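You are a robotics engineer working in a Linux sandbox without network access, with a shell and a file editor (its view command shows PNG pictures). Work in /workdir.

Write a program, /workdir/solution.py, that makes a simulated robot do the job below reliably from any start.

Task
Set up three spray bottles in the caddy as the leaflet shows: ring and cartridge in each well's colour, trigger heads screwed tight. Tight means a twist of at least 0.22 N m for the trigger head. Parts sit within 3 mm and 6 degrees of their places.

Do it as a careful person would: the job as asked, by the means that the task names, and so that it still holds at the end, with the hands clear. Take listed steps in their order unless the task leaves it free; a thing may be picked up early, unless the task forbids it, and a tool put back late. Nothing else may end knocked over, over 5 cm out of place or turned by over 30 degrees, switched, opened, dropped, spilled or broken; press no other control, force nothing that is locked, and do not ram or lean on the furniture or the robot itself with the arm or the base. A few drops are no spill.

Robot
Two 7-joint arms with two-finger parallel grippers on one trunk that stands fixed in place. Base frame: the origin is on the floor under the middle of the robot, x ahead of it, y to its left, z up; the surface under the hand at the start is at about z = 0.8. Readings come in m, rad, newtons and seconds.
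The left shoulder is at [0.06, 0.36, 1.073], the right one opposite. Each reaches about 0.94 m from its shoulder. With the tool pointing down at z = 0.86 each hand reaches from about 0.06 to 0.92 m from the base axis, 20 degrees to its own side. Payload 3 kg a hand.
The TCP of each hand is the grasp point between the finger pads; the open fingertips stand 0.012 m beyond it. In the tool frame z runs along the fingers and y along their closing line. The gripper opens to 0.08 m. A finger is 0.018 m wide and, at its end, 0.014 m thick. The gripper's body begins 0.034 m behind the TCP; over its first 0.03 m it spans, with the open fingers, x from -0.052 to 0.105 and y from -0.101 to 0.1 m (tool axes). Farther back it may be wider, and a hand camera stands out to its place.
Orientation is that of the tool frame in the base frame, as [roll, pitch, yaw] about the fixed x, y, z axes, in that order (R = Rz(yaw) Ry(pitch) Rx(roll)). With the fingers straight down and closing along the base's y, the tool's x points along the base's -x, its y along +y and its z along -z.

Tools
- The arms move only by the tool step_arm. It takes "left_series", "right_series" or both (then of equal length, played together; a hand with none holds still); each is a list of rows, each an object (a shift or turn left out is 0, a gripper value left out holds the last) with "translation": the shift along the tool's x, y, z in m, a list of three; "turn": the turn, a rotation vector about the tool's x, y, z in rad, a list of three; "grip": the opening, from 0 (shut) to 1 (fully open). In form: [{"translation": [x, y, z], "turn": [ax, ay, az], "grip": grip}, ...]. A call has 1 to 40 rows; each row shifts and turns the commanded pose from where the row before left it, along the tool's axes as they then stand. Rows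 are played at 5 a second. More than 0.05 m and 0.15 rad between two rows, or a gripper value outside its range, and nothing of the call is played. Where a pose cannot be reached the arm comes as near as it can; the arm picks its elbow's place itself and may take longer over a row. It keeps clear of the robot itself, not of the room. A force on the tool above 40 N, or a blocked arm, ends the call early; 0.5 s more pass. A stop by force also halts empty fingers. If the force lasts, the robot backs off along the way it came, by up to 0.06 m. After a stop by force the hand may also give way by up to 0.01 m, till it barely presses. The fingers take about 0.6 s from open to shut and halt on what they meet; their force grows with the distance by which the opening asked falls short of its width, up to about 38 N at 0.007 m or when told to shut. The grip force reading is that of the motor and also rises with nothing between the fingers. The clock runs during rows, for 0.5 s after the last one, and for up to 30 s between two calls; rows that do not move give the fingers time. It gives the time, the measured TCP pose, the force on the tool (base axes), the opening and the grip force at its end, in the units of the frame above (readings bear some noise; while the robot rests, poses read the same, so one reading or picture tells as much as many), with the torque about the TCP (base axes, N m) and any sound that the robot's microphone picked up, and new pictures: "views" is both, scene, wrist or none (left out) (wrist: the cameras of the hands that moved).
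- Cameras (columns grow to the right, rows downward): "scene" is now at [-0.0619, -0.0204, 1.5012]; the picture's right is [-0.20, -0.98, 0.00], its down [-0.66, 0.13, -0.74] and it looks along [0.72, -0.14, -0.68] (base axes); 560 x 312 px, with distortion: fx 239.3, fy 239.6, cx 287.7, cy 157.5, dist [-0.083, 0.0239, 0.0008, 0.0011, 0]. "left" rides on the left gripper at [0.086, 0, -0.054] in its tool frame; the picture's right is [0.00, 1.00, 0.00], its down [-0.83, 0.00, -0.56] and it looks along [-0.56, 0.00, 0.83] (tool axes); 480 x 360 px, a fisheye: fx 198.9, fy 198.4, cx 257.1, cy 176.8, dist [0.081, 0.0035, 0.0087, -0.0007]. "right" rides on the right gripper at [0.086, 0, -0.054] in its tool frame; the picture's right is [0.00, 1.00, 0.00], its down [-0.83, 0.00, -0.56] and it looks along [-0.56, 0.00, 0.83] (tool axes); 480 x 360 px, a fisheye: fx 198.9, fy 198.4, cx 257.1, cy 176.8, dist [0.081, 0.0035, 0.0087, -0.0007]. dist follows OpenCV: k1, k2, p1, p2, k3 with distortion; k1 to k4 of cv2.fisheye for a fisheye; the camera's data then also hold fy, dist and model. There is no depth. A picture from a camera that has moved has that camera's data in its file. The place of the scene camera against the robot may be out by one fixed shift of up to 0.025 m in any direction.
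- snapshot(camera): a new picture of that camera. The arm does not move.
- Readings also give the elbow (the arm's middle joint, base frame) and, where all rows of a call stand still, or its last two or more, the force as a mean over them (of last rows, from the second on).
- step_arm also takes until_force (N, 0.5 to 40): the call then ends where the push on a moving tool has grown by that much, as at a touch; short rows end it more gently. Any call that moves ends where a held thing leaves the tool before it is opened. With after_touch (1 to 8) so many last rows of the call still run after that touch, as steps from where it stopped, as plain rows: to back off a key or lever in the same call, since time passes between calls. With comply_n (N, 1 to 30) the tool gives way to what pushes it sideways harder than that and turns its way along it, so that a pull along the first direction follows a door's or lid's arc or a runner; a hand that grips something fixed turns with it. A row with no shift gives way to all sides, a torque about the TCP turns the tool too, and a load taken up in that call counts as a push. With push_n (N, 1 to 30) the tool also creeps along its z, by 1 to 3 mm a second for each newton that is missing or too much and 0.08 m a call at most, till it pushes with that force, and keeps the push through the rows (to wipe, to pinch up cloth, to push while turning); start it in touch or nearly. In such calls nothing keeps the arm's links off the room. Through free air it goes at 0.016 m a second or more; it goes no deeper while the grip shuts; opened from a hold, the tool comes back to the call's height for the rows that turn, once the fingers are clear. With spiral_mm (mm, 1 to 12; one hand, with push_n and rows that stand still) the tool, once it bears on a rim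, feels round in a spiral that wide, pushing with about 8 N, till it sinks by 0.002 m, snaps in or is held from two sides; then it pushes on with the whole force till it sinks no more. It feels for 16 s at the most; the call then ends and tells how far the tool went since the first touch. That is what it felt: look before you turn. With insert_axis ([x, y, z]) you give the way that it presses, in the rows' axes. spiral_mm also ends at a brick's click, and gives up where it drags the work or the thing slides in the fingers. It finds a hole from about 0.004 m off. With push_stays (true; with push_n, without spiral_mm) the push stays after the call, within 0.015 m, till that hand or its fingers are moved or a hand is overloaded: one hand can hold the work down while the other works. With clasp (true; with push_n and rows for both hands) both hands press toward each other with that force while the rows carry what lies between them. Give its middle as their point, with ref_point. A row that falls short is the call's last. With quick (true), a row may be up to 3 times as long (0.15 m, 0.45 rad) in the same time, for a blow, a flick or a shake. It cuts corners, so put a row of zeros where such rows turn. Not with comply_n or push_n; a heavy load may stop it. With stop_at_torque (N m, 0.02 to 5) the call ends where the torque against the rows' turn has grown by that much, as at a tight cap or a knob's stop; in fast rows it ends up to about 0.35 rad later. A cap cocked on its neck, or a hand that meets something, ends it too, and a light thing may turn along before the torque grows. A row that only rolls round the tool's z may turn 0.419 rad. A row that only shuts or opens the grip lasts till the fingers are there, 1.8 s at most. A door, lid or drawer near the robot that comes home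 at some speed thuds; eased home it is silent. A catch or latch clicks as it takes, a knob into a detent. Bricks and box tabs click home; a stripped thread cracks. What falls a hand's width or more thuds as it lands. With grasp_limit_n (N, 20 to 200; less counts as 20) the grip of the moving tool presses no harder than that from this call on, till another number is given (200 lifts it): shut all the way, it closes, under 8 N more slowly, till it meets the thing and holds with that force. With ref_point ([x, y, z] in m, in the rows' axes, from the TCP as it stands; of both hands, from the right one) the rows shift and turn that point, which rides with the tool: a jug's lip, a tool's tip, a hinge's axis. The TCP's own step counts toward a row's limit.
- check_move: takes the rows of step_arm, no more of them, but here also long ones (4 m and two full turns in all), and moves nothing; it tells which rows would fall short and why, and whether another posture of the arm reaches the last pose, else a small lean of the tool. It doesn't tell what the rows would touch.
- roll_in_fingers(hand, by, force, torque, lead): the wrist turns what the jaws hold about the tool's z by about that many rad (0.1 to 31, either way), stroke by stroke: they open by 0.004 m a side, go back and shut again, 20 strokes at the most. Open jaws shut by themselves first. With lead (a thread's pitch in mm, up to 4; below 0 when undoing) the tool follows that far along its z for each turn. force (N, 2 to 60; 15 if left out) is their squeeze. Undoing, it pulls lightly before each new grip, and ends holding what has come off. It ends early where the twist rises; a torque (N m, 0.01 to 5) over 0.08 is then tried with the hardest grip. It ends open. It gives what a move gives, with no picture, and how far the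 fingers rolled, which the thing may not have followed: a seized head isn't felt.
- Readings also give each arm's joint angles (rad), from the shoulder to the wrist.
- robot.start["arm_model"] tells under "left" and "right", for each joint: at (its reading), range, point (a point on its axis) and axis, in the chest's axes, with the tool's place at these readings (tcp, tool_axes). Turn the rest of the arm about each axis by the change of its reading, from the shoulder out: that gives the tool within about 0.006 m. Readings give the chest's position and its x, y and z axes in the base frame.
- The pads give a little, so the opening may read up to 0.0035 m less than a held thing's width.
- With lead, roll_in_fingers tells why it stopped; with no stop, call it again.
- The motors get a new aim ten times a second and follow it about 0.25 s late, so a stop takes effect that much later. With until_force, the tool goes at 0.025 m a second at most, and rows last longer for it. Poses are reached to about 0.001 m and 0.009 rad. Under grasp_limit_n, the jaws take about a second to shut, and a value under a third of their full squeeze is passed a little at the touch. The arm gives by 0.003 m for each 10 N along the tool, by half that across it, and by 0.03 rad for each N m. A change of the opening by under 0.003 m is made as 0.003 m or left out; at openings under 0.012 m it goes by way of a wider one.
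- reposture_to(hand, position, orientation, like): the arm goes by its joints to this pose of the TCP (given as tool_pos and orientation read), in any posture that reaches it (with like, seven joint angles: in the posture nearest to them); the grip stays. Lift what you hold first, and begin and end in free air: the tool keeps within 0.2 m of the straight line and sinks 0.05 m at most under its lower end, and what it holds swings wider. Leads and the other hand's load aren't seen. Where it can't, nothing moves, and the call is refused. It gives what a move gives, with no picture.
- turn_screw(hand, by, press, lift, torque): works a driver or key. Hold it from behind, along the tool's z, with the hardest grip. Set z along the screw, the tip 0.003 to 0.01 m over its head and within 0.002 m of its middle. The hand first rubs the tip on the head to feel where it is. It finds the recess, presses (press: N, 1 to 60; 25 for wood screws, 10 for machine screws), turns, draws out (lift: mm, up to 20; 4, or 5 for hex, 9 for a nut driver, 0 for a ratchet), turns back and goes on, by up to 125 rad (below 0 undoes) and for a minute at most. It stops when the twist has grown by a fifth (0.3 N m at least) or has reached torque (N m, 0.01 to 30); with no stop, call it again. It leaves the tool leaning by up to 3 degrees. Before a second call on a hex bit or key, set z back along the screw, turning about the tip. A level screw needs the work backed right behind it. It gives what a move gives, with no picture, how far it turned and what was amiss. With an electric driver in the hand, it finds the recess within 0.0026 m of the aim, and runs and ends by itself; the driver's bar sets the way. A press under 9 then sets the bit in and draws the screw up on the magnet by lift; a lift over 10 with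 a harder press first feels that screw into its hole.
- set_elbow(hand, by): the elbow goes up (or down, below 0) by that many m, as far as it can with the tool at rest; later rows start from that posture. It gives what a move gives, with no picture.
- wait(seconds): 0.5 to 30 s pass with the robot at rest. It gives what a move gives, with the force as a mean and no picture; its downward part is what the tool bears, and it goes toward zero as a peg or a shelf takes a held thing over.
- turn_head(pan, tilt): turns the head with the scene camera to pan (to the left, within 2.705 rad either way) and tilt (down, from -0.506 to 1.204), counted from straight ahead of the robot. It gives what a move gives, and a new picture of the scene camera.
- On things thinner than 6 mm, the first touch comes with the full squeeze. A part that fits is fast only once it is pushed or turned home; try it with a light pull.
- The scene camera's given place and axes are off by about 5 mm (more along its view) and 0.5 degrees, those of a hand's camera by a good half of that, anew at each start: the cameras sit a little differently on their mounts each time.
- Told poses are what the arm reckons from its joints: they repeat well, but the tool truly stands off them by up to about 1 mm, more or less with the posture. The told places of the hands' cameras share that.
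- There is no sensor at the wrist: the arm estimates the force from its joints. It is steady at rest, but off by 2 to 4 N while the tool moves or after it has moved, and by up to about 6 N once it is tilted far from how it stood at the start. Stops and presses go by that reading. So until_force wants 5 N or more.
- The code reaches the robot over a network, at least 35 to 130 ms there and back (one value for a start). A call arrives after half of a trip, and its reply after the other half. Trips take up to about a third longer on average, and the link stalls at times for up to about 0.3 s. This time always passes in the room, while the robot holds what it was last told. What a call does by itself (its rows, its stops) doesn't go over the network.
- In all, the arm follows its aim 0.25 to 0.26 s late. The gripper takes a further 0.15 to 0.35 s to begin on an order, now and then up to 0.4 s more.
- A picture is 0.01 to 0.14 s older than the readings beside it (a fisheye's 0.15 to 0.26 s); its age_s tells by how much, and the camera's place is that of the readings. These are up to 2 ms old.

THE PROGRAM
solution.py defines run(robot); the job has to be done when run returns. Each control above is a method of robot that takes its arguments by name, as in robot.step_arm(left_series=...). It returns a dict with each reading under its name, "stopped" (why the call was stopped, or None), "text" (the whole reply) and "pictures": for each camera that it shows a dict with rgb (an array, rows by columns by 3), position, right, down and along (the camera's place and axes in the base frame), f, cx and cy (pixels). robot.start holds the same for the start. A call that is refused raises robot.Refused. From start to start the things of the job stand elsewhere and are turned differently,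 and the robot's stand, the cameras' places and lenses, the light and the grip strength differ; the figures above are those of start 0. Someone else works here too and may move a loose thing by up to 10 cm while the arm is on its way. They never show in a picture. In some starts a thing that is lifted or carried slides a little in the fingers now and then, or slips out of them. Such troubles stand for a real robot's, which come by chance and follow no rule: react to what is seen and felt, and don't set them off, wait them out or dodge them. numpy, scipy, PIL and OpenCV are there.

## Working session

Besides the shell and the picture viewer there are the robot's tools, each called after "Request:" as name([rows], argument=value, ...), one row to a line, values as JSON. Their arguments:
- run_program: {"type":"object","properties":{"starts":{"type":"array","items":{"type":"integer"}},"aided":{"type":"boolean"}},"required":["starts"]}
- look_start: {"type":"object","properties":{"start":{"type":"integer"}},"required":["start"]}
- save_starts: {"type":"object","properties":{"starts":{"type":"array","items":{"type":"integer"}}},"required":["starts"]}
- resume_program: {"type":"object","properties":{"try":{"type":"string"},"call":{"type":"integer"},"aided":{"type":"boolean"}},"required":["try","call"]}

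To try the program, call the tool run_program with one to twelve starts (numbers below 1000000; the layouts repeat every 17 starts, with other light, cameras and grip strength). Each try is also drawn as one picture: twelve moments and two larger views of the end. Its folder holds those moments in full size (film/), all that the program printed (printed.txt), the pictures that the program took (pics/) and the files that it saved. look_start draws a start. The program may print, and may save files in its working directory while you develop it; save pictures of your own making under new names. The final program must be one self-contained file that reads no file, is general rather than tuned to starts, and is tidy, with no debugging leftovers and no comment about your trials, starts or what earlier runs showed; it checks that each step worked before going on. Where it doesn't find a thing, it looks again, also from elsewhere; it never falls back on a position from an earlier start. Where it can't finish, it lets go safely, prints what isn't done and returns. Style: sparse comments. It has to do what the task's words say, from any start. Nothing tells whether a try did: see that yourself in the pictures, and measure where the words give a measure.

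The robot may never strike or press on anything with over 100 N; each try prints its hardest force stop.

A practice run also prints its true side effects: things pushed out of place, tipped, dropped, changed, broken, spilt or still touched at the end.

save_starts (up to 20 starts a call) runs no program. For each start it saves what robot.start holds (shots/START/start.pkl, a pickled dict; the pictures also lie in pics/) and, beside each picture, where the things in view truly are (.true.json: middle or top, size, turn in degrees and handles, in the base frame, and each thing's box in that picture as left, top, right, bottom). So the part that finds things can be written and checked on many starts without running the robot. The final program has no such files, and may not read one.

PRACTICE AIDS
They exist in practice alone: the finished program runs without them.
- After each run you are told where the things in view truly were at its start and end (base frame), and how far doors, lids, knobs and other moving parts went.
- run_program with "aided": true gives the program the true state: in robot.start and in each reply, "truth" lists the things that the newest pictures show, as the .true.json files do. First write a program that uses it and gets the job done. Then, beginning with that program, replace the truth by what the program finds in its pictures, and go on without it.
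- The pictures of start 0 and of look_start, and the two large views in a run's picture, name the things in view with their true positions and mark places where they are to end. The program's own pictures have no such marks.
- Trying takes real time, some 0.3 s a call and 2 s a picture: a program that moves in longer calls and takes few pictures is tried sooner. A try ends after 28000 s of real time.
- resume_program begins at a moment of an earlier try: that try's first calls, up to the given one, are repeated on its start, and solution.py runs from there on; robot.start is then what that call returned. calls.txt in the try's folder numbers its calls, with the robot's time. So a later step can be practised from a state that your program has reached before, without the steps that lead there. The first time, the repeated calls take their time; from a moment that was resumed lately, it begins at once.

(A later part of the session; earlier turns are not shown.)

```bash
cd /workdir && cat src/c_search.py src/f_rig.py src/g_scene.py hook.py
```

```text
# ---------------------------------------------------------------- finding things

CELL, LEVEL = 2.5 * MM, 4 * MM
LYING = {"bottle": 90, "cartridge": 86, "head": 101}


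class Mosaic:
    """The views laid over each other on level planes: five tones and the doubled edge angle."""

    def __init__(self, views, low, high):
        self.views, self.low, self.levels = views, np.asarray(low[:2]), {}
        self.size = 4 * np.ceil((np.asarray(high[:2]) - self.low) / CELL / 4).astype(int)

    def level(self, k):
        if k not in self.levels:
            i, j = np.mgrid[1.5:self.size[0]:4, 1.5:self.size[1]:4]
            points = np.dstack([self.low[0] + CELL * i, self.low[1] + CELL * j, np.full(i.shape, k * LEVEL)])
            total, weights = 0.0, 1.0
            for view in self.views:
                near = np.linalg.norm(points - view.T[:3, 3], axis=2, keepdims=True) ** -4
                fine = cv2.resize(np.dstack([view.project(points), near]).astype(np.float32), None, fx=4, fy=4)
                uv = fine[..., :2]
                weight = fine[..., 2] * cv2.erode(sample(view.valid, uv), None)
                rgb = sample(view.rgb, uv)
                gx, gy = (cv2.Sobel(rgb, -1, *order, scale=0.125) for order in ((0, 1), (1, 0)))
                xx, yy, xy = (cv2.transform(product, np.ones((1, 3))) for product in (gx * gx, gy * gy, gx * gy))
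                edge = np.dstack([xx - yy, 2 * xy]) / (xx + yy + np.float32(2 * view.grain) ** 2)[..., None]
                total = total + weight[..., None] * np.dstack([sample(view.tones, uv), edge])
                weights = weights + weight
            mean = cv2.GaussianBlur(total / weights[..., None], (0, 0), 0.8)
            self.levels[k] = np.ascontiguousarray(np.moveaxis(mean, 2, 0))
        return self.levels[k]

    def gather(self, points, channel, weights):
        """The weighted sum of a channel over the points, moved from the origin to each cell."""
        cells, index = np.unique(np.round(points / (CELL, CELL, LEVEL)).astype(int), axis=0, return_inverse=True)
        total = np.zeros(self.size, np.float32)
        nx, ny = self.size
        for (i, j, k), weight in zip(cells, np.bincount(index.ravel(), weights).astype(np.float32)):
            total[max(-i, 0):nx - max(i, 0), max(-j, 0):ny - max(j, 0)] += (
                weight * self.level(k)[channel, max(i, 0):nx + min(i, 0), max(j, 0):ny + min(j, 0)])
        return total

    def mean(self, points, channel):
        points = points[::len(points) // 30 + 1]
        return self.gather(points, channel, np.ones(len(points)) / len(points)) if len(points) else 0.0

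    def match(self, body):
        shape, R = body.shape, body.T[:3, :3]
        bulk = np.linalg.norm(shape.point - shape.middle, axis=1) < (65 * MM if body.kind == "head" else 1)
        seen, rim = shape.outline(carry(inv(body.T), body.centre + Z))
        seen, rim = seen[bulk[seen]], rim[bulk[seen]]
        run = shape.tangent[seen] @ R.T
        across = unit(np.cross(run, Z))
        across *= np.sign(np.sum(across * (shape.out[seen] @ R.T), 1))[:, None]
        points, angle = carry(body.T, shape.point[seen]), 2 * heading(across)
        flat = np.linalg.norm(run[:, :2], axis=1)
        flat /= flat.sum()
        score = self.gather(points, 5, flat * np.cos(angle)) + self.gather(points, 6, flat * np.sin(angle))
        inside = carry(body.T, shape.point - 2 * MM * shape.out)
        for channel in sorted(set(shape.channel) - {-1}, reverse=True) if shape.opaque else ():
            own = self.mean(inside[bulk & (shape.channel == channel)], channel)
            score += own - self.mean((points + 5 * MM * across)[rim & (shape.channel[seen] == channel)], channel)
            if channel < len(COLOURS):
                score *= np.minimum(4 * own, 1)
        return score

    def peaks(self, name, poses, count, allowed=None):
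        """The best matches of the named thing, lying in one of the poses."""
        scores = np.array([self.match(Body(name, T)) for T in poses])
        attitudes = np.array([np.r_[T[:3, 2], T[2, :3]] for T in poses])
        places = self.low + CELL * np.dstack(np.indices(self.size))
        if allowed is not None:
            scores[:, ~allowed(places)] = -np.inf
        found = []
        for _ in range(count):
            k, i, j = np.unravel_index(scores.argmax(), scores.shape)
            found.append(Body(name, pose(np.r_[places[i, j], 0]) @ poses[k]))
            alike = np.linalg.norm(attitudes - attitudes[k], axis=1) < 0.6
            scores[alike, max(i - 8, 0):i + 9, max(j - 8, 0):j + 9] = -np.inf
        return found


def resting(name, tipped, floor, yaws):
    """Poses of a thing with its middle over the origin and its lowest point on the floor (degrees)."""
    shape, poses = SHAPES[name], []
    for side in (-90, 90) if name == "head" else (0,):
        attitude = turn(Y, tipped * DEG) @ turn(Z, side * DEG)
        x, y, _ = carry(attitude, shape.middle)
        T = pose((-x, -y, floor - carry(attitude, shape.corners)[:, 2].min())) @ attitude
        poses += [turn(Z, yaw * DEG) @ T for yaw in yaws]
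    return poses


def rests(name, usual):
    """Groups of poses in which a part usually lies, or else may lie."""
    def tipped(angle, floor, step):
        return resting(name, angle, floor, range(0, 360, step))

    kind = name.split()[-1]
    if usual:
        return [tipped(LYING["head"], MAT, 12) if kind == "head" else
                resting(name, 0, MAT, range(0, 90, 15) if kind == "bottle" else [0])]
    if kind == "ring":
        return [tipped(0, COUNTER, 360) + tipped(28, COUNTER, 45)]
    if kind == "cartridge":
        return [tipped(86, COUNTER, 20) + tipped(86, MAT, 20), tipped(180, MAT, 360) + tipped(0, COUNTER, 360)]
    if kind == "bottle":
        return [tipped(20, COUNTER, 30), tipped(90, COUNTER, 12), tipped(90, MAT, 12)]
    return [tipped(101, MAT, 12), tipped(89, COUNTER, 12) + tipped(101, COUNTER, 12), tipped(114, COUNTER, 12)]


def nearest_views(body, views, count=5):
    def worth(view):
        uv = view.project(carry(body.T, body.shape.point[::7]))
        return sample(view.valid, uv[:, None]).mean() / np.linalg.norm(body.centre - view.T[:3, 3]) ** 2

    return sorted((view for view in views if worth(view) > 1), key=worth, reverse=True)[:count]


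def overlap(a, b):
    if np.linalg.norm(a.centre - b.centre) > a.shape.radius + b.shape.radius:
        return False
    points = carry(inv(b.T) @ a.T, np.array([piece.centre for piece in a.shape.pieces] + [a.shape.middle]))
    return any((piece.depth(points) > 0).any() for piece in b.shape.pieces)


def settle(body, views, others, reaches=COARSE):
    """Fits a loose part freely, and then flat on the mat if the pictures allow that."""
    body.views = nearest_views(body, views)
    fit([body], body.views, FREE, reaches, others)
    body.score = support(body, body.views, others)
    if lean(body.T) < 14 * DEG and abs(body.T[2, 3] - MAT) < 6 * MM:
        flat = body.at(pose(np.r_[body.centre[:2], MAT]) @ turn(Z, heading(body.T[:3, 0])))
        fit([flat], body.views, FLAT, FINE, others)
        score = support(flat, body.views, others)
        if score > body.score - 0.05:
            body.T, body.score = flat.T, score


def polish(body, views, others):
    """Fits a part that does not stand flat again from turned poses, and keeps the best."""
    if lean(body.T) > 1 * DEG:
        about, begin = pose(carry(body.T, body.shape.middle)), body.T
        for axis in np.vstack([np.eye(3), -np.eye(3)]):
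            other = body.at(about @ turn(axis, (10 if body.kind == "head" else 22) * DEG) @ inv(about) @ begin)
            settle(other, views, others)
            if other.score > body.score + 0.01:
                body.T, body.score, body.views = other.T, other.score, other.views


def search(names, views, known, board, around=None):
    """Finds as many of the named parts as it can; also gives the best of the rejected guesses."""
    def allowed(places):
        local = (places - board.T[:2, 3]) @ board.T[:2, :2]
        free = (abs(local[..., 0]) < 0.215) & (abs(local[..., 1]) < 0.56)
        for body in known + found:
            if body.kind in PARTS:
                free &= np.linalg.norm(places - carry(body.T, body.shape.middle)[:2], axis=2) > 22 * MM
        return free

    def fits_in(body):
        return body.name in missing and not any(
            overlap(body, other) or other.kind in PARTS and overlap(other, body) for other in known + found)

    middle, span = (board.T[:3, 3], (0.27, 0.6, 0)) if around is None else (around, (0.2, 0.2, 0))
    mosaic = Mosaic(views, middle - span, middle + span)
    missing, found, candidates = list(names), [], []
    for usual in (True, False):
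        for name in sorted(set(missing)):
            for poses in rests(name, usual):
                for body in mosaic.peaks(name, poses, missing.count(name) + (2 if usual else 4), allowed):
                    if fits_in(body):
                        settle(body, views, known + found)
                        candidates.append(body)
        candidates.sort(key=lambda body: -body.score)
        for body in candidates:
            if body.score > body.shape.enough + 0.12 * usual and fits_in(body):
                polish(body, views, known + found)
                found.append(body)
                missing.remove(body.name)
    return found, [body for body in candidates if fits_in(body)]


def locate(body, views, others=(), yaws=range(-40, 41, 4), anew=False):
    """Fits the caddy or the board, searching around its pose if it is not there. Tells if it was found."""
    def guesses():
        if not anew:
            yield body.at(body.T)
        if yaws:
            poses = [pose(MAT * Z, body.T[:3, :3]) @ turn(Z, yaw * DEG) for yaw in yaws]
            span = 0.22 + body.shape.radius
            yield from Mosaic(views, body.T[:3, 3] - span, body.T[:3, 3] + span).peaks(body.name, poses, 4)

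    for guess in guesses():
        fit([guess], views, FLAT, COARSE, others)
        if support(guess, views, others) > body.shape.enough:
            body.T = guess.T
            return True
    return False


def locate_leaflet(board, views):
    guesses = [Body("leaflet", board.T @ pose((x, y, COUNTER - MAT)) @ turn(Z, yaw * DEG))
               for x in (-0.04, 0, 0.04) for y in (0.62, 0.65, 0.68) for yaw in (-12, -4, 4, 12)]
    for guess in guesses:
        fit([guess], views, 3 * FLAT, (20, 14, 9, 6, 4))
        guess.score = support(guess, views)
    return max(guesses, key=lambda guess: guess.score)


def read_labels(caddy, views):
    """Turns the caddy's frame so that the labels lie at its -x, and gives the colour of each well."""
    patch, readings = block((-33, -31, -29), range(-14, 15, 2), [0]), []
    for T in (caddy.T, caddy.T @ turn(Z, np.pi)):
        tints = np.zeros((len(WELLS), len(COLOURS)))
        for view, (k, well) in itertools.product(views, enumerate(WELLS)):
            uv = view.project(carry(T, (patch + well) * MM))[:, None]
            tints[k] += (sample(view.tones[..., :3], uv)[:, 0] * sample(view.valid, uv)).mean(0) / len(views)
        readings += [(tints[range(3), order].min(), T, order) for order in itertools.permutations(range(3))]
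    tint, caddy.T, order = max(readings, key=lambda reading: reading[0])
    return [COLOURS[k] for k in order] if tint > 0.02 else None


# ---------------------------------------------------------------- the robot

class Trouble(Exception):
    """A step did not go as planned."""


def rows_between(begin, end, step, angle=0.12):
    way, spin = end[:3, 3] - begin[:3, 3], rotvec(begin[:3, :3].T @ end[:3, :3])
    n = int(max(np.linalg.norm(way) / step, np.linalg.norm(spin) / angle)) + 1
    axes = [begin[:3, :3] @ Rotation.from_rotvec(spin * k / n).as_matrix() for k in range(n)]
    return [{"translation": (way @ R / n).tolist(), "turn": (spin / n).tolist()} for R in axes]


def apart(a, b):
    """Distance and angle between two poses."""
    return np.linalg.norm(a[:3, 3] - b[:3, 3]), np.linalg.norm(rotvec(a[:3, :3].T @ b[:3, :3]))


def within(a, b, distance, angle):
    return bool(np.all(np.array(apart(a, b)) < (distance, angle)))


class Rig:
    """The robot's controls and its latest readings."""
    SPAN = 80 * MM

    def __init__(self, robot):
        self.robot, self.now = robot, robot.start
        self.arms = [Arm(side, robot.start) for side in ("right", "left")]

    def read(self, arm, name):
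        return np.array(self.now[f"{arm.side}_{name}"])

    def tool(self, arm):
        return pose(self.read(arm, "tool_pos"), Rotation.from_euler("xyz", self.read(arm, "orientation")).as_matrix())

    def joints(self, arm):
        return self.read(arm, "joint angles")

    def width(self, arm):
        return float(self.read(arm, "gripper_width"))

    def play(self, arm, rows, **options):
        """Plays the rows; tells why they were stopped, if they were."""
        for first in range(0, len(rows), 40):
            self.now = self.robot.step_arm(**{arm.side + "_series": rows[first:first + 40]}, **options)
            if self.now["stopped"]:
                return self.now["stopped"]
        return None

    def slide(self, arm, poses, steps=40 * MM, **options):
        """Moves the tool straight from pose to pose, in rows as long as the steps."""
        legs = zip([self.tool(arm), *poses], poses, np.broadcast_to(steps, len(poses)))
        return self.play(arm, [row for leg in legs for row in rows_between(*leg)], **options)

    def grip(self, arm, opening):
        if abs(self.width(arm) - opening) > 2 * MM:
            self.play(arm, [{"grip": float(opening / self.SPAN)}])

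    def swing(self, arm, q, T=None, longest=1.8):
        """Goes straight through joint space to the posture, whose exact pose may be given."""
        begin = self.joints(arm)
        if abs(q - begin).max() < longest:
            goal = arm.forward(q[None])[0][0] if T is None else T
            try:
                self.now = self.robot.reposture_to(
                    hand=arm.side, position=goal[:3, 3].tolist(), like=q.tolist(),
                    orientation=Rotation.from_matrix(goal[:3, :3]).as_euler("xyz").tolist())
            except self.robot.Refused as refusal:
                if abs(q - begin).max() < 0.3:
                    raise Trouble(f"the {arm.side} arm cannot move there ({refusal})") from None
            else:
                if self.now["stopped"]:
                    raise Trouble(f"the {arm.side} arm was stopped ({self.now['stopped']})")
                return
        self.swing(arm, (begin + q) / 2)
        self.swing(arm, q, T)

    def look(self, arm):
        self.now = self.robot.wait(seconds=0.5)
        picture = self.robot.snapshot(camera=arm.side)["pictures"][arm.side]
        return View(picture, self.tool(arm), self.width(arm), arm.mount)


# ---------------------------------------------------------------- what is where

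NAMES = ["bottle"] * 3 + ["head"] * 3 + [f"{colour} {kind}" for kind in ("ring", "cartridge") for colour in COLOURS]
SEAT = {"bottle": 4 * MM, "ring": 86.4 * MM, "cartridge": 70.2 * MM, "head": 9 * MM}
MOUTH = {"bottle": 37 * MM, "ring": 30 * MM, "cartridge": 32 * MM, "head": 105 * MM, "post": 110.5 * MM}
THREAD_TRAVEL, CARTRIDGE_DROP = 5 * MM, 14 * MM
LEAFLET_SIDE = [(-0.25, 0.25), (0.4, 1), (-1, 0.26)]


def standing(body):
    return body.kind == "head" and lean(body.T) < 30 * DEG


class Well:
    """A well of the caddy, its colour, and the parts that sit in it."""

    def __init__(self, caddy, place, colour):
        self.caddy, self.place, self.colour, self.parts = caddy, place, colour, {}

    def seat(self, kind):
        T = self.caddy.T @ pose(self.place * (MM, MM, 0) + SEAT["bottle"] * Z)
        if "bottle" in self.parts:
            T[:3, 3] = self.parts["bottle"].T[:3, 3]
        return T if kind == "bottle" else T @ shift(Z, SEAT[kind]) @ turn(Z, np.pi * (kind == "head"))

    def name(self, kind):
        return f"{self.colour} {kind}" if kind in ("ring", "cartridge") else kind


class Scene:
    def __init__(self, board, caddy):
        self.board, self.caddy = board, caddy
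        self.fixed, self.loose, self.wells, self.zones = [caddy], [], [], [LEAFLET_SIDE]
        self.thread = 616 * DEG  # a head's turn from the first touch till it is tight

    def seated(self):
        return [part for well in self.wells for part in well.parts.values()]

    def bodies(self, *but):
        return [body for body in self.fixed + self.seated() + self.loose if body not in but]

    def missing(self, *held):
        names = list(NAMES)
        for body in self.seated() + self.loose + list(held):
            names.remove(body.name)
        return names

    def stage(self):
        """The kind of part whose turn it is, or None when all are in."""
        return next((kind for kind in PARTS if any(kind not in well.parts for well in self.wells)), None)

    def move_caddy(self, T):
        change = T @ inv(self.caddy.T)
        for body in [self.caddy] + self.seated():
            body.T = change @ body.T

    def world(self, *but):
        return World(self.board, self.bodies(*but), self.zones)

    def later(self, body):
        """The world as it will be when it is the body's turn."""
        if body.kind == self.stage():
            return self.world(body)
        stage = PARTS.index(body.kind)
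        filled = [Body(well.name(kind), well.seat(kind)) for well in self.wells for kind in PARTS[:stage]]
        waiting = [other for other in self.loose if other is not body and PARTS.index(other.kind) >= stage]
        return World(self.board, self.fixed + filled + waiting, self.zones)

    def post_poses(self):
        return [self.board.T @ pose(post * (MM, MM, 0) + 4 * MM * Z) for post in POSTS]

    def post_goal(self, arms, world):
        """The free posts in which a head can be stood and then taken from above."""
        taken = [body.T for body in self.loose if standing(body)]
        poses = spun([T for T in self.post_poses() if all(apart(T, other)[0] > 30 * MM for other in taken)], 24)
        holds = HOLDS["standing head"]
        cost = np.min([reach(arm, world, poses, holds, holds.cost, MOUTH["post"])[0].min(1) for arm in arms], 0)
        return Goal("post", poses, MOUTH["post"], cost)

    def goal_for(self, arms, world, body):
        """Where the body has to go next. A lying head is stood in a post, to be taken from above."""
        if body.kind == "head" and not standing(body):
            return self.post_goal(arms, world)
        release = {"head": shift(Z, THREAD_TRAVEL) @ turn(Z, self.thread), "cartridge": shift(Z, CARTRIDGE_DROP)}
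        poses = [well.seat(body.kind) @ release.get(body.kind, pose()) for well in self.wells
                 if well.name(body.kind) == body.name and body.kind not in well.parts]
        return Goal("well", spun(poses, SPINS[body.kind]), MOUTH[body.kind])

    def layby_for(self, arms, body, avoid=()):
        later = self.later(body)
        others = np.vstack([np.empty((0, 3)), *avoid])
        return layby(arms, self.board, self.world(body), later, body, self.goal_for(arms, later, body), others)

    def well_at(self, T):
        return min(self.wells, key=lambda well: np.linalg.norm((well.seat("bottle") - T)[:2, 3]))


# ======== dev hooks
import os, pickle, time, traceback
np.set_printoptions(suppress=True, linewidth=200, precision=1)
LOG = open("log.txt", "w"); SHOTS = []; STATES = []; CALLS = [0]; JOB = [None]; T0 = time.process_time()
def log(*a): print(f"[{CALLS[0]} {JOB[0].rig.now['clock']:.0f}s c{time.process_time()-T0:.0f}]", *a, file=LOG, flush=True)
class Spy:
    def __init__(s, r): s.r, s.start, s.Refused, s.last = r, r.start, r.Refused, None
    def __getattr__(s, k):
        def f(**a):
            CALLS[0] += 1
            try: s.last = getattr(s.r, k)(**a)
            except s.Refused as e: log("  refused", k, str(e)[:100]); raise
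            extra = [l[:110] for l in s.last["text"].split("\n") if "sound" in l or "heard" in l]
            if s.last["stopped"] or extra: log("  stop:", k, (s.last["stopped"] or "")[:90], *extra)
            return s.last
        return f
def rel(p): return np.round((p[:3] - JOB[0].scene.board.T[:3, 3]) * 1000).astype(int)
def truth_err(b):
    tr = JOB[0].rig.robot.last.get("truth") or []
    key = {"caddy": "bottle caddy", "board": "bottle caddy board", "bottle": "square bottle", "head": "trigger head"}.get(b.name)
    tr = [t for t in tr if (t["name"] == key if key else t["name"].startswith(b.name.split()[0]) and t["name"].endswith(b.kind))]
    if not tr: return ""
    t = min(tr, key=lambda t: np.linalg.norm(b.centre - t["centre"]))
    d = (b.centre - t["centre"]) * 1000
    return f"err{d[:2] if b.name == 'board' else d} tilt {lean(b.T)/DEG:.0f}/{t['tilt']} yaw {t['yaw']}"
def diff(a, b):
    return f"{(a[:3, 3] - b[:3, 3]) * 1000} {rotvec(a[:3, :3] @ b[:3, :3].T) / DEG}"
def hook(cls, name):
    def deco(f):
        old = getattr(cls, name); setattr(cls, name, lambda self, *a, **k: f(old, self, *a, **k))
    return deco
def dump(job):
    sc = job.scene; B = lambda b: (b.name, b.T.copy(), b.moves)
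    return dict(call=CALLS[0], board=B(sc.board), fixed=[B(b) for b in sc.fixed], loose=[B(b) for b in sc.loose], zones=sc.zones, thread=sc.thread,
                wells=[(w.place, w.colour, [B(b) for b in w.parts.values()]) for w in sc.wells], mounts=[a.mount.copy() for a in job.arms])
def undump(d):
    def B(x):
        b = Body(x[0], x[1]); b.moves = x[2]; return b
    fixed = [B(x) for x in d["fixed"]]; sc = Scene(B(d["board"]), fixed[0]); sc.fixed, sc.zones, sc.thread = fixed, d["zones"], d["thread"]
    sc.loose = [B(x) for x in d["loose"]]
    for place, colour, parts in d["wells"]:
        w = Well(sc.caddy, place, colour); w.parts = {b.kind: b for b in map(B, parts)}; sc.wells.append(w)
    return sc
@hook(Rig, "look")
def _(old, self, arm):
    v = old(self, arm); r = self.robot.last; p = dict(r["pictures"][arm.side]); job = JOB[0]
    p["rgb"] = cv2.imencode(".png", np.asarray(p["rgb"]))[1]
    SHOTS.append(dict(picture=p, tool=v.tool, width=self.width(arm), hand=arm.side, call=CALLS[0], truth=r.get("truth"), scene=job.scene and dump(job),
                      held=job.held() and (job.plan.body.name, job.grip.copy())))
    return v
@hook(Job, "choose")
def _(old, self):
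    STATES.append(dump(self)); pickle.dump((STATES, SHOTS), open("dev.pkl", "wb"))
    p = old(self); T, P = p.pick @ p.hold, p.place @ p.shut
    log(f"PLAN {p.body.name} {rel(p.body.centre)} -> {p.goal.kind} {rel(p.place[:, 3])} {p.arm.side} cost {p.cost:.0f} rough {p.rough} w{p.width*1000:.0f} o{p.opening*1000:.0f} z{p.hold[2,3]*1000:.0f} tilt {180-lean(T)/DEG:.0f}/{180-lean(P)/DEG:.0f}")
    return p
@hook(Scout, "find_parts")
def _(old, self, *a):
    old(self, *a); sc = self.scene
    log("FOUND", *[f"{b.name[0]}{b.kind[0].upper()}{rel(b.centre)[:2]}t{lean(b.T)/DEG:.0f}:{b.score:.2f}" for b in sc.loose], "missing", sc.missing(*self.held()), "fixed", len(sc.fixed))
@hook(Scout, "track")
def _(old, self, body, views, *a):
    T = old(self, body, views, *a)
    log(f"  track {body.name} #{len(SHOTS)-1} s{body.score:.2f}", "NONE" if T is None else f"d{(carry(T, body.shape.centre) - body.centre)[:2]*1000} {rotvec(T[:3,:3]@body.T[:3,:3].T)[2]/DEG:.1f}", truth_err(body.at(body.T if T is None else T)))
    return T
@hook(Job, "check_grip")
def _(old, self, view):
    b = self.plan.body.at(view.tool @ self.grip); s = b.at(b.T); fit([s], [view], IN_HAND, COARSE, frame=view.tool); g = self.grip
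    old(self, view)
    log(f"  grip #{len(SHOTS)-1} w{self.rig.width(self.plan.arm)*1000:.1f} s{support(b,[view]):.2f}>{support(s,[view]):.2f}", diff(inv(view.tool) @ s.T, g), "USED" if g is not self.grip else "", truth_err(b.at(view.tool @ self.grip)))
@hook(Rig, "slide")
def _(old, self, arm, poses, *a, **k):
    r = old(self, arm, poses, *a, **k)
    if r or apart(self.tool(arm), poses[-1])[0] > 1.5 * MM: log("  slide off", diff(self.tool(arm), poses[-1]), self.read(arm, "wrist_force"))
    return r
@hook(Job, "twist")
def _(old, self, arm, *a, **k):
    r = old(self, arm, *a, **k); log(f"  twist {r[0]/DEG:.0f} z{self.rig.tool(arm)[2,3]:.4f} tq {self.rig.read(arm,'torque')[2]:.2f} w{self.rig.width(arm)*1000:.1f}"); return r
@hook(Job, "tighten")
def _(old, self, arm):
    c = CALLS[0]; r = old(self, arm); log(f"  tighten {r} steps {CALLS[0]-c} tq {self.rig.read(arm,'torque')[2]:.2f}"); return r
_init = Trouble.__init__
def _t(self, *a): _init(self, *a); log("TROUBLE", *a)
Trouble.__init__ = _t
def run(robot):
    spy = Spy(robot)
    if "arm_model" not in robot.start:
        import glob
        name, call = open("/workdir/resume.txt").read().split(); start = pickle.load(open(f"/workdir/runs/{name}/start.pkl", "rb"))
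        spy.start = start; job = JOB[0] = Job(spy); job.rig.now = robot.start; CALLS[0] = int(call)
        d = [d for d in pickle.load(open(f"/workdir/runs/{name}/dev.pkl", "rb"))[0] if d["call"] == int(call)][0]
        job.scene = undump(d)
        for arm, m in zip(job.arms, d["mounts"]): arm.mount[:] = m
    else:
        start = {k: v for k, v in robot.start.items() if k != "pictures"}; job = JOB[0] = Job(spy)
    pickle.dump(start, open("start.pkl", "wb"))
    try: job.run(); log("END")
    except Exception: log(traceback.format_exc()); print(traceback.format_exc()[-600:])
    finally: pickle.dump((STATES, SHOTS), open("dev.pkl", "wb"))
```

```bash
cd /workdir && cat src/d_arm.py src/e_plan.py
```

```text
# ---------------------------------------------------------------- arms and room

class Arm:
    HOME = np.array([0, 0, 0, 1.9, 0, 1.25, -0.78])
    STIFF = np.array([1, 0.3, 2, 0.3, 0.4, 0.3, 0.1])

    def __init__(self, side, start):
        model = start["arm_model"][side]
        chest = pose(start["chest position"], np.transpose(start["chest axes"]))
        self.side, self.mount = side, np.zeros(6)
        self.zero, (self.low, self.high) = np.array(model["at"]), np.transpose(model["range"])
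        self.low[3] = max(self.low[3], 0.5)  # short of the straight elbow
        self.points = carry(chest, np.array(model["point"]))
        self.axes = unit(np.array(model["axis"]) @ chest[:3, :3].T)
        self.tool = chest @ pose(model["tcp"], Rotation.from_matrix(np.transpose(model["tool_axes"])).as_matrix())
        self.shoulder = self.points[1]

    def forward(self, q):
        """Tool poses, joint axes and joint places for rows of joint angles."""
        T = np.tile(np.eye(4), (len(q), 1, 1))
        R, axes, points = T[:, :3, :3], [], []
        for axis, point, angle in zip(self.axes, self.points, (q - self.zero).T[..., None, None]):
            axes.append(R @ axis)
            points.append(R @ point + T[:, :3, 3])
            K = np.cross(np.eye(3), axis)
            R[:] = R @ (np.eye(3) + np.sin(angle) * K + (1 - np.cos(angle)) * (K @ K))
            T[:, :3, 3] = points[-1] - R @ point
        return T @ self.tool, np.stack(axes, 1), np.stack(points, 1)

    def inverse(self, T, q, rounds=30, pull=0.2):
        """Joint angles near q for the poses, and how far they fall short."""
        for left in range(rounds, 0, -1):
            now, axes, points = self.forward(q)
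            error = np.c_[(T - now)[:, :3, 3], 0.2 * rotvec(T[:, :3, :3] @ now[:, :3, :3].swapaxes(1, 2))]
            Jt = np.concatenate([np.cross(axes, now[:, None, :3, 3] - points), 0.2 * axes], 2)
            J = Jt.swapaxes(1, 2)
            ease = np.maximum(self.low + 0.4 - q, 0) - np.maximum(q - self.high + 0.4, 0)
            drift = (pull * (left > 6) * (self.STIFF * (self.HOME - q) + 4 * ease))[..., None]
            step = (drift + Jt @ np.linalg.solve(J @ Jt + 2e-4 * np.eye(6), error[..., None] - J @ drift))[..., 0]
            step /= np.maximum(1, abs(step).max(1, keepdims=True) / 0.5)
            q = np.clip(q + step, self.low + 0.06, self.high - 0.06)
        return q, np.linalg.norm(error, axis=1)

    def spare_reach(self, T):
        """How much farther the wrist could get from the shoulder with the tool at each pose."""
        local = carry(inv(T), self.shoulder[None])[:, 0]
        return 0.717 - np.hypot(np.hypot(local[:, 0], local[:, 1]) - 0.088, local[:, 2] + 0.21)

    def strain(self, q):
        room = np.minimum(q - self.low, self.high - q)
        return np.sum(self.STIFF * (q - self.HOME) ** 2 + 30 * np.maximum(0.4 - room, 0) ** 2, -1)

    def solve(self, T):
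        """The easiest posture for each pose, and its strain (infinite if out of reach)."""
        goals, q = np.repeat(T, 3, 0), np.tile(self.HOME, (3 * len(T), 1))
        q[:, 0] = heading(goals[:, :3, 3] - self.shoulder)
        q[:, 4] = np.tile((0, 1.6, -1.6), len(T))
        roll = heading((inv(self.forward(q)[0]) @ goals)[:, :3, 0])
        q[:, 6] += wrap(roll)
        q, error = self.inverse(goals, q)
        strain = np.where(error < 0.5 * MM, self.strain(q), np.inf).reshape(-1, 3)
        return q.reshape(-1, 3, 7)[np.arange(len(T)), strain.argmin(1)], strain.min(1)


def box_gaps(points, boxes, corners=itertools.repeat(0.0)):
    """Signed distance from each point to the nearest of the boxes, whose upright edges may be rounded."""
    gaps = np.full(points.shape[:-1], np.inf, points.dtype)
    for box, radius in zip(boxes.astype(points.dtype), corners):
        x, y, z = (np.maximum(low - points[..., k], points[..., k] - high) for k, (low, high) in enumerate(box))
        gaps = np.minimum(gaps, beyond(beyond(x + radius, y + radius) - radius, z))
    return gaps


def beyond(a, b):
    return np.sqrt(np.maximum(a, 0) ** 2 + np.maximum(b, 0) ** 2) + np.minimum(np.maximum(a, b), 0)


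# Tool frame: palm, flange, plug, camera, boom, wrist, wrist knob. A finger counts y from its pad.
HAND = MM * np.array([[(-20, 20), (-104, 104), (-104, -35)], [(-32, 32), (-32, 32), (-105, -85)],
                      [(-54, 0), (-16, 16), (-82, -47)], [(72, 113), (-18, 18), (-85, -47)],
                      [(20, 100), (-14, 14), (-102, -70)], [(-45, 45), (-45, 45), (-215, -105)],
                      [(0, 80), (0, 80), (-158, -112)]])
HAND_CORNERS = [radius * MM for radius in (6, 32, 4, 2, 2, 45, 28)]
FINGER = MM * np.array([[(-9, 9), (0, 14.5), (-7.5, 12)], [(-10, 10), (0, 20), (-14, -7.5)],
                        [(-11, 11), (3, 26), (-35, -14)]])
# Board frame: what the hands may come close to, and the walls, shelf and stored things that they keep off.
FLOORS = np.array([[(-0.2, 1), (-1, 2), (-1, COUNTER - MAT)], [(-0.16, 0.16), (-0.39, 0.39), (-1, 0)]])
KEEP_OFF = MM * np.array([
    [(-999, 999), (-999, -620), (-99, 999)], [(440, 999), (-999, 999), (-99, 999)], [(250, 999), (-999, 999), (590, 999)],
    [(226, 999), (-999, 999), (-99, 24)], [(210, 999), (0, 280), (-99, 52)], [(205, 999), (-430, -340), (-99, 72)],
    [(245, 999), (300, 999), (-99, 150)], [(290, 999), (140, 290), (-99, 300)], [(335, 999), (-999, 999), (-99, 300)],
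    [(140, 999), (500, 999), (-99, 150)]])
FAR = 25 * MM


def hand_gaps(points, T, opening, sweep=0.0, far=14 * MM):
    """The least distance of the hand at each pose from the points; sweep adds its way in along z."""
    hand, finger = HAND.copy(), FINGER.copy()
    hand[:, 2, 0] -= sweep
    finger[:, 2, 0] -= sweep
    half, gaps = np.broadcast_to(opening, len(T)) / 2, np.full(len(T), far)
    for first in range(0, len(T), 24):
        rows = np.arange(first, min(first + 24, len(T)))
        middles = T[rows, :3, 3] - 0.08 * T[rows, :3, 2]
        near = points[((points > middles.min(0) - 0.16) & (points < middles.max(0) + 0.16)).all(1)]
        back = inv(T[rows]).astype(np.float32)
        x, y, z = (back[:, :3, :3] @ near.T.astype(np.float32) + back[:, :3, 3:]).swapaxes(0, 1)
        pad = abs(y) - half[rows, None].astype(np.float32)
        by_hand = (z < far - 35 * MM) & (abs(y) < 104 * MM + far) & (abs(x - 30 * MM) < 84 * MM + far)
        by_finger = (z < far + 12 * MM) & (abs(x) < 11 * MM + far) & (abs(pad - 13 * MM) < 13 * MM + far)
        for close, across, boxes, corners in ((by_hand, y, hand, HAND_CORNERS), (by_finger, pad, finger, (0, 0, 0))):
            counts = close.sum(1)
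            if counts.any():
                found = box_gaps(np.array([x[close], across[close], z[close]]).T, boxes, corners)
                hit = rows[counts > 0]
                gaps[hit] = np.minimum(gaps[hit], np.minimum.reduceat(found, (counts.cumsum() - counts)[counts > 0]))
    return gaps


class World:
    """What stands in the way: the given bodies and the room around the board."""

    def __init__(self, board, bodies, zones=()):
        self.back, self.zones = inv(board.T), np.array([*KEEP_OFF, *zones])
        self.points = np.vstack([body.skin for body in (board, *bodies)])
        self.tree = cKDTree(self.points)

    def room_gaps(self, T, opening):
        """Distances of the hand from the floors and from the zones."""
        hand, finger = (np.vstack([block(*box) for box in boxes]) for boxes in (HAND, FINGER))
        finger = finger + np.broadcast_to(opening, len(T))[:, None, None] * Y / 2
        corners = np.hstack([np.tile(hand, (len(T), 1, 1)), finger, finger * (1, -1, 1)])
        corners = carry(self.back @ T, corners).astype(np.float32)
        floors = box_gaps(corners, FLOORS)
        floors[:, :len(hand)] -= 3 * MM
        return floors.min(1), box_gaps(corners, self.zones).min(1)

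    def point_gaps(self, points, radius=0.0):
        """For each row of points, the least distance of balls around them from anything."""
        room = box_gaps(carry(self.back, points), np.vstack([FLOORS, self.zones]))
        things = self.tree.query(points, distance_upper_bound=radius + FAR)[0]
        return np.minimum(np.minimum(room, things).min(-1) - radius, FAR)

    def arm_gaps(self, arm, q):
        T, _, joints = arm.forward(q)
        forearm = [joints[:, 3] + share * (joints[:, 5] - joints[:, 3]) for share in (0, 0.4, 0.7, 1)]
        return self.point_gaps(np.stack(forearm + [T[:, :3, 3] - 0.21 * T[:, :3, 2]], 1), 62 * MM)

    def gaps(self, T, opening, load=None):
        """The least distance of the hand, and of the points that it carries, from anything."""
        gaps = np.min([*self.room_gaps(T, opening), hand_gaps(self.points, T, opening, far=FAR)], 0)
        return gaps if load is None else np.minimum(gaps, self.point_gaps(carry(T, load)))


# ---------------------------------------------------------------- ways to hold a part

HOVER = 70 * MM
SPINS = {"bottle": 4, "ring": 24, "cartridge": 24, "head": 1}


class Holds:
    """Tool poses in a part's frame, before and after the jaws have centred the part.

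    The hand comes to an exact hold along its own z, to a rough one from straight above.
    """

    def __init__(self, T, shut, width, opening, cost, rough):
        self.T, self.shut, self.width, self.opening, self.cost, self.rough = T, shut, width, opening, cost, rough


def exact_holds(name, rows):
    """From rows of spin, height, tilt, flip, how far the TCP stays back, width, opening and cost."""
    spin, height, tilt, flip, back, width, opening, cost = np.transpose(rows)
    T = turn(Z, spin * DEG) @ shift(Z, height * MM) @ turn(Y, tilt * DEG + np.pi) @ turn(Z, flip * np.pi)
    T = T @ shift(-Z, back * MM)
    fits = hand_gaps(SHAPES[name].skin, T, opening * MM, HOVER) > 1.4 * MM
    return Holds(T[fits], T[fits], width[fits] * MM, opening[fits] * MM, cost[fits], False)


def ring_height(tilt):
    return 2 + 12 * np.cos(tilt * DEG) + 9 * abs(np.sin(tilt * DEG))


HOLDS = {
    "bottle": exact_holds("bottle", [
        (0, height, tilt, 0, 0, 49, 66, abs(tilt) / 25 + cost) for tilt in range(-135, 136, 15)
        for height, cost in ((84.5, 0), (77, -0.2), (62, 0), (40, 0), (18, 1))]),
    "ring": exact_holds("red ring", [
        (0, ring_height(tilt) + more, tilt, 0, 0, 44, 58, abs(tilt) / 15 + more)
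        for tilt in range(-45, 46, 15) for more in (0, 2.5)]),
    "cartridge": exact_holds("red cartridge", [
        (0, 47.5, tilt, 0, back, 28, 42, abs(tilt) / 25 + back / 2) for tilt in range(-90, 91, 15) for back in (0, 6)]
        + [(0, 25, tilt, 0, 0, 20.5, 38, 4) for tilt in range(-135, 136, 15)]),
    "head": exact_holds("head", [
        (spin, 104, tilt, flip, back, 36, 45, abs(spin % 180 - 90) / 12 + abs(tilt - 75) / 15 + back / 2)
        for spin in (60, 75, 90, 105, 120, 240, 255, 270, 285, 300) for tilt in range(45, 150, 10)
        for flip in (0, 1) for back in (0, 5)]),
    "standing head": exact_holds("head", [(0, 149, 0, flip, 0, 21, 44, 6 - 6 * flip) for flip in (0, 1)]),
}
# Where else a part can be pinched: pose off its axis, range of heights, width, depth of the pads, spins.
PINCHES = {
    "bottle": [(pose(), (15, 84), 49, 9, 4), (pose(), (100, 110), 27.6, 9, 360)],
    "ring": [(pose(), (5, 5), 44, 13, 360), (shift(Y, 18.2 * MM), (6, 6), 7.4, 12, 360)],
    "cartridge": [(pose(), (47.5, 47.5), 28, 8, 360), (pose(), (10, 34), 20.5, 8, 360)],
    "head": [(pose(), (10, 84), 4, 6, 360), (pose(), (103, 105), 36, 8, 360),
             (shift(X, 12.5 * MM) @ turn(X, np.pi / 2), (124.3, 124.3), 59, 12, 2)],
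}


def pinched(pinch, genes):
    """Rough holds at a pinch, from rows of numbers between 0 and 1."""
    offset, (low, high), width, depth, spins = pinch
    spin, height, tilt, flip, roll, aside, back, play = genes.T
    roll, play = (roll - 0.5) * 60 * DEG, 6 + 10 * play
    aside = (2 * aside - 1) ** 3 * (80 - width - play) / 2
    back = back * (depth - width / 2 * abs(np.sin(roll)))
    T = turn(Z, np.floor(spin * spins) * 2 * np.pi / spins) @ shift(Z, (low + (high - low) * height) * MM)
    T = T @ offset @ turn(Y, 2 * np.pi * tilt) @ turn(Z, np.round(flip) * np.pi)
    cost = abs(roll) / (8 * DEG) + abs(aside) / 5 + back / 6 + (high - low) * (1 - height) / 50
    return Holds(T @ turn(X, roll) @ shift(Y, aside * MM) @ shift(-Z, back * MM), T @ shift(-Z, back * MM),
                 np.full(len(T), width * MM), (width + play + 2 * abs(aside)) * MM, cost, True)


def rough_holds(arms, world, body):
    """Searches for holds that keep clear of everything around the body."""
    def merit(holds):
        T = body.T @ holds.T
        floors, zones = world.room_gaps(T, holds.opening)
        spare = np.max([arm.spare_reach(T) for arm in arms], 0)
        gaps = np.min([touchy(floors), zones, spare, -0.1 * T[:, 2, 2] - 0.04], 0)
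        live = np.flatnonzero(gaps > -25 * MM)
        gaps[live] = np.minimum(gaps[live], touchy(hand_gaps(skin, T[live], holds.opening[live], far=4 * MM)))
        live = np.flatnonzero(gaps > -25 * MM)
        gaps[live] = np.minimum(gaps[live], hand_gaps(world.points, T[live], holds.opening[live]))
        return np.where(gaps > -25 * MM, -tight(gaps, -np.inf) - holds.cost, 1e5 * gaps)

    def touchy(gaps):
        return np.interp(gaps, MM * np.array([-99, 1.5, 4]), MM * np.array([-300, 1.5, 14]))

    random, skin, found = np.random.default_rng(0), body.skin, []
    for pinch, flip in itertools.product(PINCHES[body.kind], (0.0, 1.0)):
        genes = random.random((1200, 8))
        for spread in (0.12, 0.07, 0.04, 0.02, 0):
            genes[:, 3] = flip
            best = genes[np.argsort(-merit(pinched(pinch, genes)))[:12]]
            genes = np.vstack([best] + [best + spread * random.normal(size=best.shape) * (0.3, 1, 0.3, 0, 2, 2, 2, 2)
                                        for _ in range(10)])
            genes[:, 4:], genes[:, 1] = np.clip(genes[:, 4:], 0, 1), np.clip(genes[:, 1], 0, 1)
        holds = pinched(pinch, best)
        fits = hand_gaps(skin, body.T @ holds.T, holds.opening) > 0.8 * MM
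        found.append([column[fits] for column in (holds.T, holds.shut, holds.width, holds.opening, holds.cost)])
    return Holds(*(np.concatenate(column) for column in zip(*found)), True)


def holds_for(body):
    return HOLDS["standing head" if body.kind == "head" and lean(body.T) < 30 * DEG else body.kind]


# ---------------------------------------------------------------- planning

def spun(poses, count):
    return (np.array(poses)[:, None] @ turn(Z, np.arange(count) * 2 * np.pi / count)).reshape(-1, 4, 4)


def alike_poses(body):
    """The poses that look the same as the body's; round parts start with their y axis level."""
    T = body.T
    if SPINS[body.kind] > 4 and lean(T) > 3 * DEG:
        T = T @ turn(Z, heading(T[2, :3]))
    return spun([T], SPINS[body.kind])


def tight(gaps, least):
    """The cost of small gaps; infinite below the least."""
    return np.where(gaps > least, (np.maximum(13 * MM - gaps, 0) / (4 * MM)) ** 2, np.inf)


def reach(arm, world, poses, holds, base, rise=0.0, most=120):
    """Costs and postures for the part in each pose (rows) with each hold (columns).

    With a rise, the part is in the hand and comes down from that far above.
    """
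    cost = np.array(np.broadcast_to(base, (len(poses), len(holds.T))), float)
    postures = np.zeros(cost.shape + (7,))
    p, h = np.nonzero(np.isfinite(cost))
    T, total = poses[p] @ (holds.shut if rise else holds.T)[h], cost[p, h]

    def keep(chosen):
        nonlocal p, h, T, total
        p, h, T, total = p[chosen], h[chosen], T[chosen], total[chosen]
        return len(p)

    def best(count):
        order = np.argsort(total + 3 * np.random.default_rng(0).random(len(p)))
        return keep(order[np.isfinite(total[order])][:count])

    cost[:] = np.inf
    total += np.where(T[:, 2, 2] < 0.2, tight(arm.spare_reach(T), 0), np.inf)
    if not best(30 * most):
        return cost, postures
    floors, zones = world.room_gaps(T, holds.opening[h])
    total += np.where(floors > 1 * MM, tight(zones, 1 * MM), np.inf)
    if not best(8 * most):
        return cost, postures
    gaps = hand_gaps(world.points, T, holds.opening[h], 0 if holds.rough else HOVER)
    for share in (0.3, 0.6, 1) if rise else ():
        tilted = np.flatnonzero((gaps > 1 * MM) & (T[:, 2, 2] > -0.999))
        above = shift(Z, share * rise) @ T[tilted]
        gaps[tilted] = np.minimum(gaps[tilted], hand_gaps(world.points, above, holds.width[h[tilted]]))
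    total += tight(gaps, -1 * MM if holds.rough else 2.5 * MM)
    if not best(most):
        return cost, postures
    q, strain = arm.solve(T)
    for end in [shift(Z, HOVER) @ T if holds.rough else T @ shift(-Z, HOVER)] + [shift(Z, rise) @ T] * bool(rise):
        strain[arm.inverse(end, q, 6)[1] > 1 * MM] = np.inf
    cost[p, h], postures[p, h] = total + strain + tight(world.arm_gaps(arm, q), 0), q
    return cost, postures


class Goal:
    """Poses at which a part may be put, and their costs. It enters the place at `mouth` above them."""

    def __init__(self, kind, poses, mouth, cost=0.0):
        self.kind, self.poses, self.cost = kind, np.array(poses), np.zeros(len(poses)) + cost
        self.mouth, self.rise = mouth, mouth + 28 * MM


class Plan:
    def __init__(self, body, cost, arm, holds, h, pick, q_pick, goal, g, q_place):
        self.body, self.cost, self.arm, self.pick, self.q_pick, self.rough = body, cost, arm, pick, q_pick, holds.rough
        self.goal, self.place, self.q_place = goal, goal.poses[g], q_place
        self.hold, self.shut, self.width, self.opening = holds.T[h], holds.shut[h], holds.width[h], holds.opening[h]


def cheapest(plans):
    return min(filter(None, plans), key=lambda plan: plan.cost, default=None)


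def plan_move(arms, world, body, goal, holds=None):
    """The best way for one arm to take the body straight to the goal, or None."""
    holds, plans = holds or holds_for(body), []
    poses = body.T[None] if holds.rough else alike_poses(body)
    for arm in arms if goal and len(goal.poses) and len(holds.T) else ():
        pick, q_pick = reach(arm, world, poses, holds, holds.cost)
        place, q_place = reach(arm, world, goal.poses, holds, pick.min(0) + goal.cost[:, None], goal.rise)
        g, h = np.unravel_index(place.argmin(), place.shape)
        p = pick[:, h].argmin()
        if np.isfinite(place[g, h]):
            plans.append(Plan(body, place[g, h], arm, holds, h, poses[p], q_pick[p, h], goal, g, q_place[g, h]))
    return cheapest(plans)


def onward(arms, world, body, stops, goal):
    """The cost of taking the body from each of the stops on to the goal."""
    holds, count, costs = holds_for(body.at(stops[0])), SPINS[body.kind], []
    for arm in arms:
        place = reach(arm, world, goal.poses, holds, holds.cost + goal.cost[:, None], goal.rise)[0].min(0)
        pick = reach(arm, world, spun(stops, count), holds, place, most=300)[0]
        costs.append(pick.reshape(len(stops), -1).min(1))
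    return np.min(costs, 0)


def free_spots(board, points, count):
    """Places on the mat with the most room around them."""
    spots = carry(board.T, block(np.arange(-0.11, 0.1, 0.02), np.arange(-0.33, 0.34, 0.02), [0]))
    room = np.minimum(cKDTree(points[:, :2]).query(spots[:, :2])[0], 0.11)
    merit = room - 0.05 * np.linalg.norm(spots[:, :2] - board.T[:2, 3] + (0.1, 0), axis=1)
    chosen = []
    for _ in range(count):
        chosen.append(spots[merit.argmax()] * (1, 1, 0))
        merit[np.linalg.norm(spots[:, :2] - chosen[-1][:2], axis=1) < 0.05] = -np.inf
    return chosen


def layby(arms, board, world, later, body, goal, avoid):
    """A goal of places on the mat from which the body can go on to the given goal in the later world."""
    attitudes = [] if body.kind == "head" else resting(body.name, 0, MAT, (0, 30, 60) if body.kind == "bottle" else [0])
    if body.kind in LYING and lean(body.T) > 60 * DEG:
        lying = resting(body.name, LYING[body.kind], MAT, range(0, 360, 20))
        attitudes += [T for T in lying if body.kind != "head" or T[2, 1] * body.T[2, 1] >= 0]
    taken = np.vstack([world.points, later.points, avoid])
    stops = np.array([pose(spot) @ T for spot in free_spots(board, taken, 8) for T in attitudes])
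    skins = carry(stops, body.shape.skin[::3])
    room = cKDTree(taken).query(skins, distance_upper_bound=FAR)[0].min(1)
    inside = (abs(carry(inv(board.T), skins)[..., :2]) < (0.152, 0.385)).mean((1, 2)) > 0.97
    stops, room = stops[(room > 14 * MM) & inside], room[(room > 14 * MM) & inside]
    if not len(stops):
        return None
    cost = np.minimum(onward(arms, later, body, stops, goal), 60) + 3 * (lean(stops) > 0.1) + tight(room / 2, 0)
    return Goal("mat", spun(stops, SPINS[body.kind]), 10 * MM, np.repeat(cost, SPINS[body.kind]))


def way_out(arm, world, T, opening, load=None):
    """Poses through which the hand gets from T into the open, and the least gap on the way."""
    around = [(r * np.cos(a), r * np.sin(a), 55 * MM) for r in (6 * MM, 14 * MM, 35 * MM) for a in np.arange(8) * np.pi / 4]
    firsts = np.array([-HOVER * T[:3, 2], HOVER * Z] + around)
    steps = np.hstack([firsts[:, None] * np.linspace(0, 1, 7)[1:, None], firsts[:, None] + np.outer((1, 2, 3, 4), 0.02 * Z)])
    poses = shift(steps.reshape(-1, 3), 1) @ T
    gaps = np.minimum(world.gaps(poses, opening, load), arm.spare_reach(poses) + 5 * MM).reshape(steps.shape[:2])
    ends = 5 + np.where(gaps[:, 5:].max(1) > 18 * MM, (gaps[:, 5:] > 18 * MM).argmax(1), gaps[:, 5:].argmax(1))
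    gaps = np.where(np.arange(gaps.shape[1]) <= ends[:, None], np.minimum(gaps, 8 * MM), 8 * MM)
    merit = gaps.min(1) + gaps.mean(1)
    merit[:2] += (0.5 * MM, 1 * MM) if load is not None else (1.5 * MM, 0.5 * MM)
    best = merit.argmax()
    return [pose(steps[best, k]) @ T for k in sorted({5, ends[best]})], gaps[best].min()


def route(arm, world, begin, end, opening, load):
    """Postures through which the arm gets from one posture to another, raised as far as needed."""
    ends, best = arm.forward(np.array([begin, end]))[0], (-np.inf, None)
    for level, back in ((0, 0), (1.0, 0), (1.07, 0), (1.14, 0), (1.22, 0), (1.14, 0.12), (1.25, 0.15)):
        raised = ends.copy()
        raised[:, 2, 3] = np.maximum(raised[:, 2, 3], level)
        raised[:, 0, 3] -= back
        vias = arm.inverse(raised, np.array([begin, end]), 10, 0)[0]
        stops = [begin, *vias[np.linalg.norm(raised - ends, axis=(1, 2)) > 10 * MM], end]
        q = np.vstack([np.linspace(a, b, int(abs(b - a).max() / 0.04) + 2) for a, b in zip(stops, stops[1:])])
        T = arm.forward(q)[0]
        gaps = np.minimum(world.gaps(T, opening, load), world.arm_gaps(arm, q) + 10 * MM)
        wanted = np.minimum(*(gaps[k] + 0.15 * np.linalg.norm(T[:, :3, 3] - T[k, :3, 3], axis=1) for k in (0, -1)))
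        spare = np.min(gaps - np.minimum(wanted - 0.2 * abs(wanted), 22 * MM))
        if spare >= 0:
            return stops[1:]
        best = max(best, (spare, stops[1:]), key=lambda pair: pair[0])
    return best[1] if best[0] > -12 * MM else None
```

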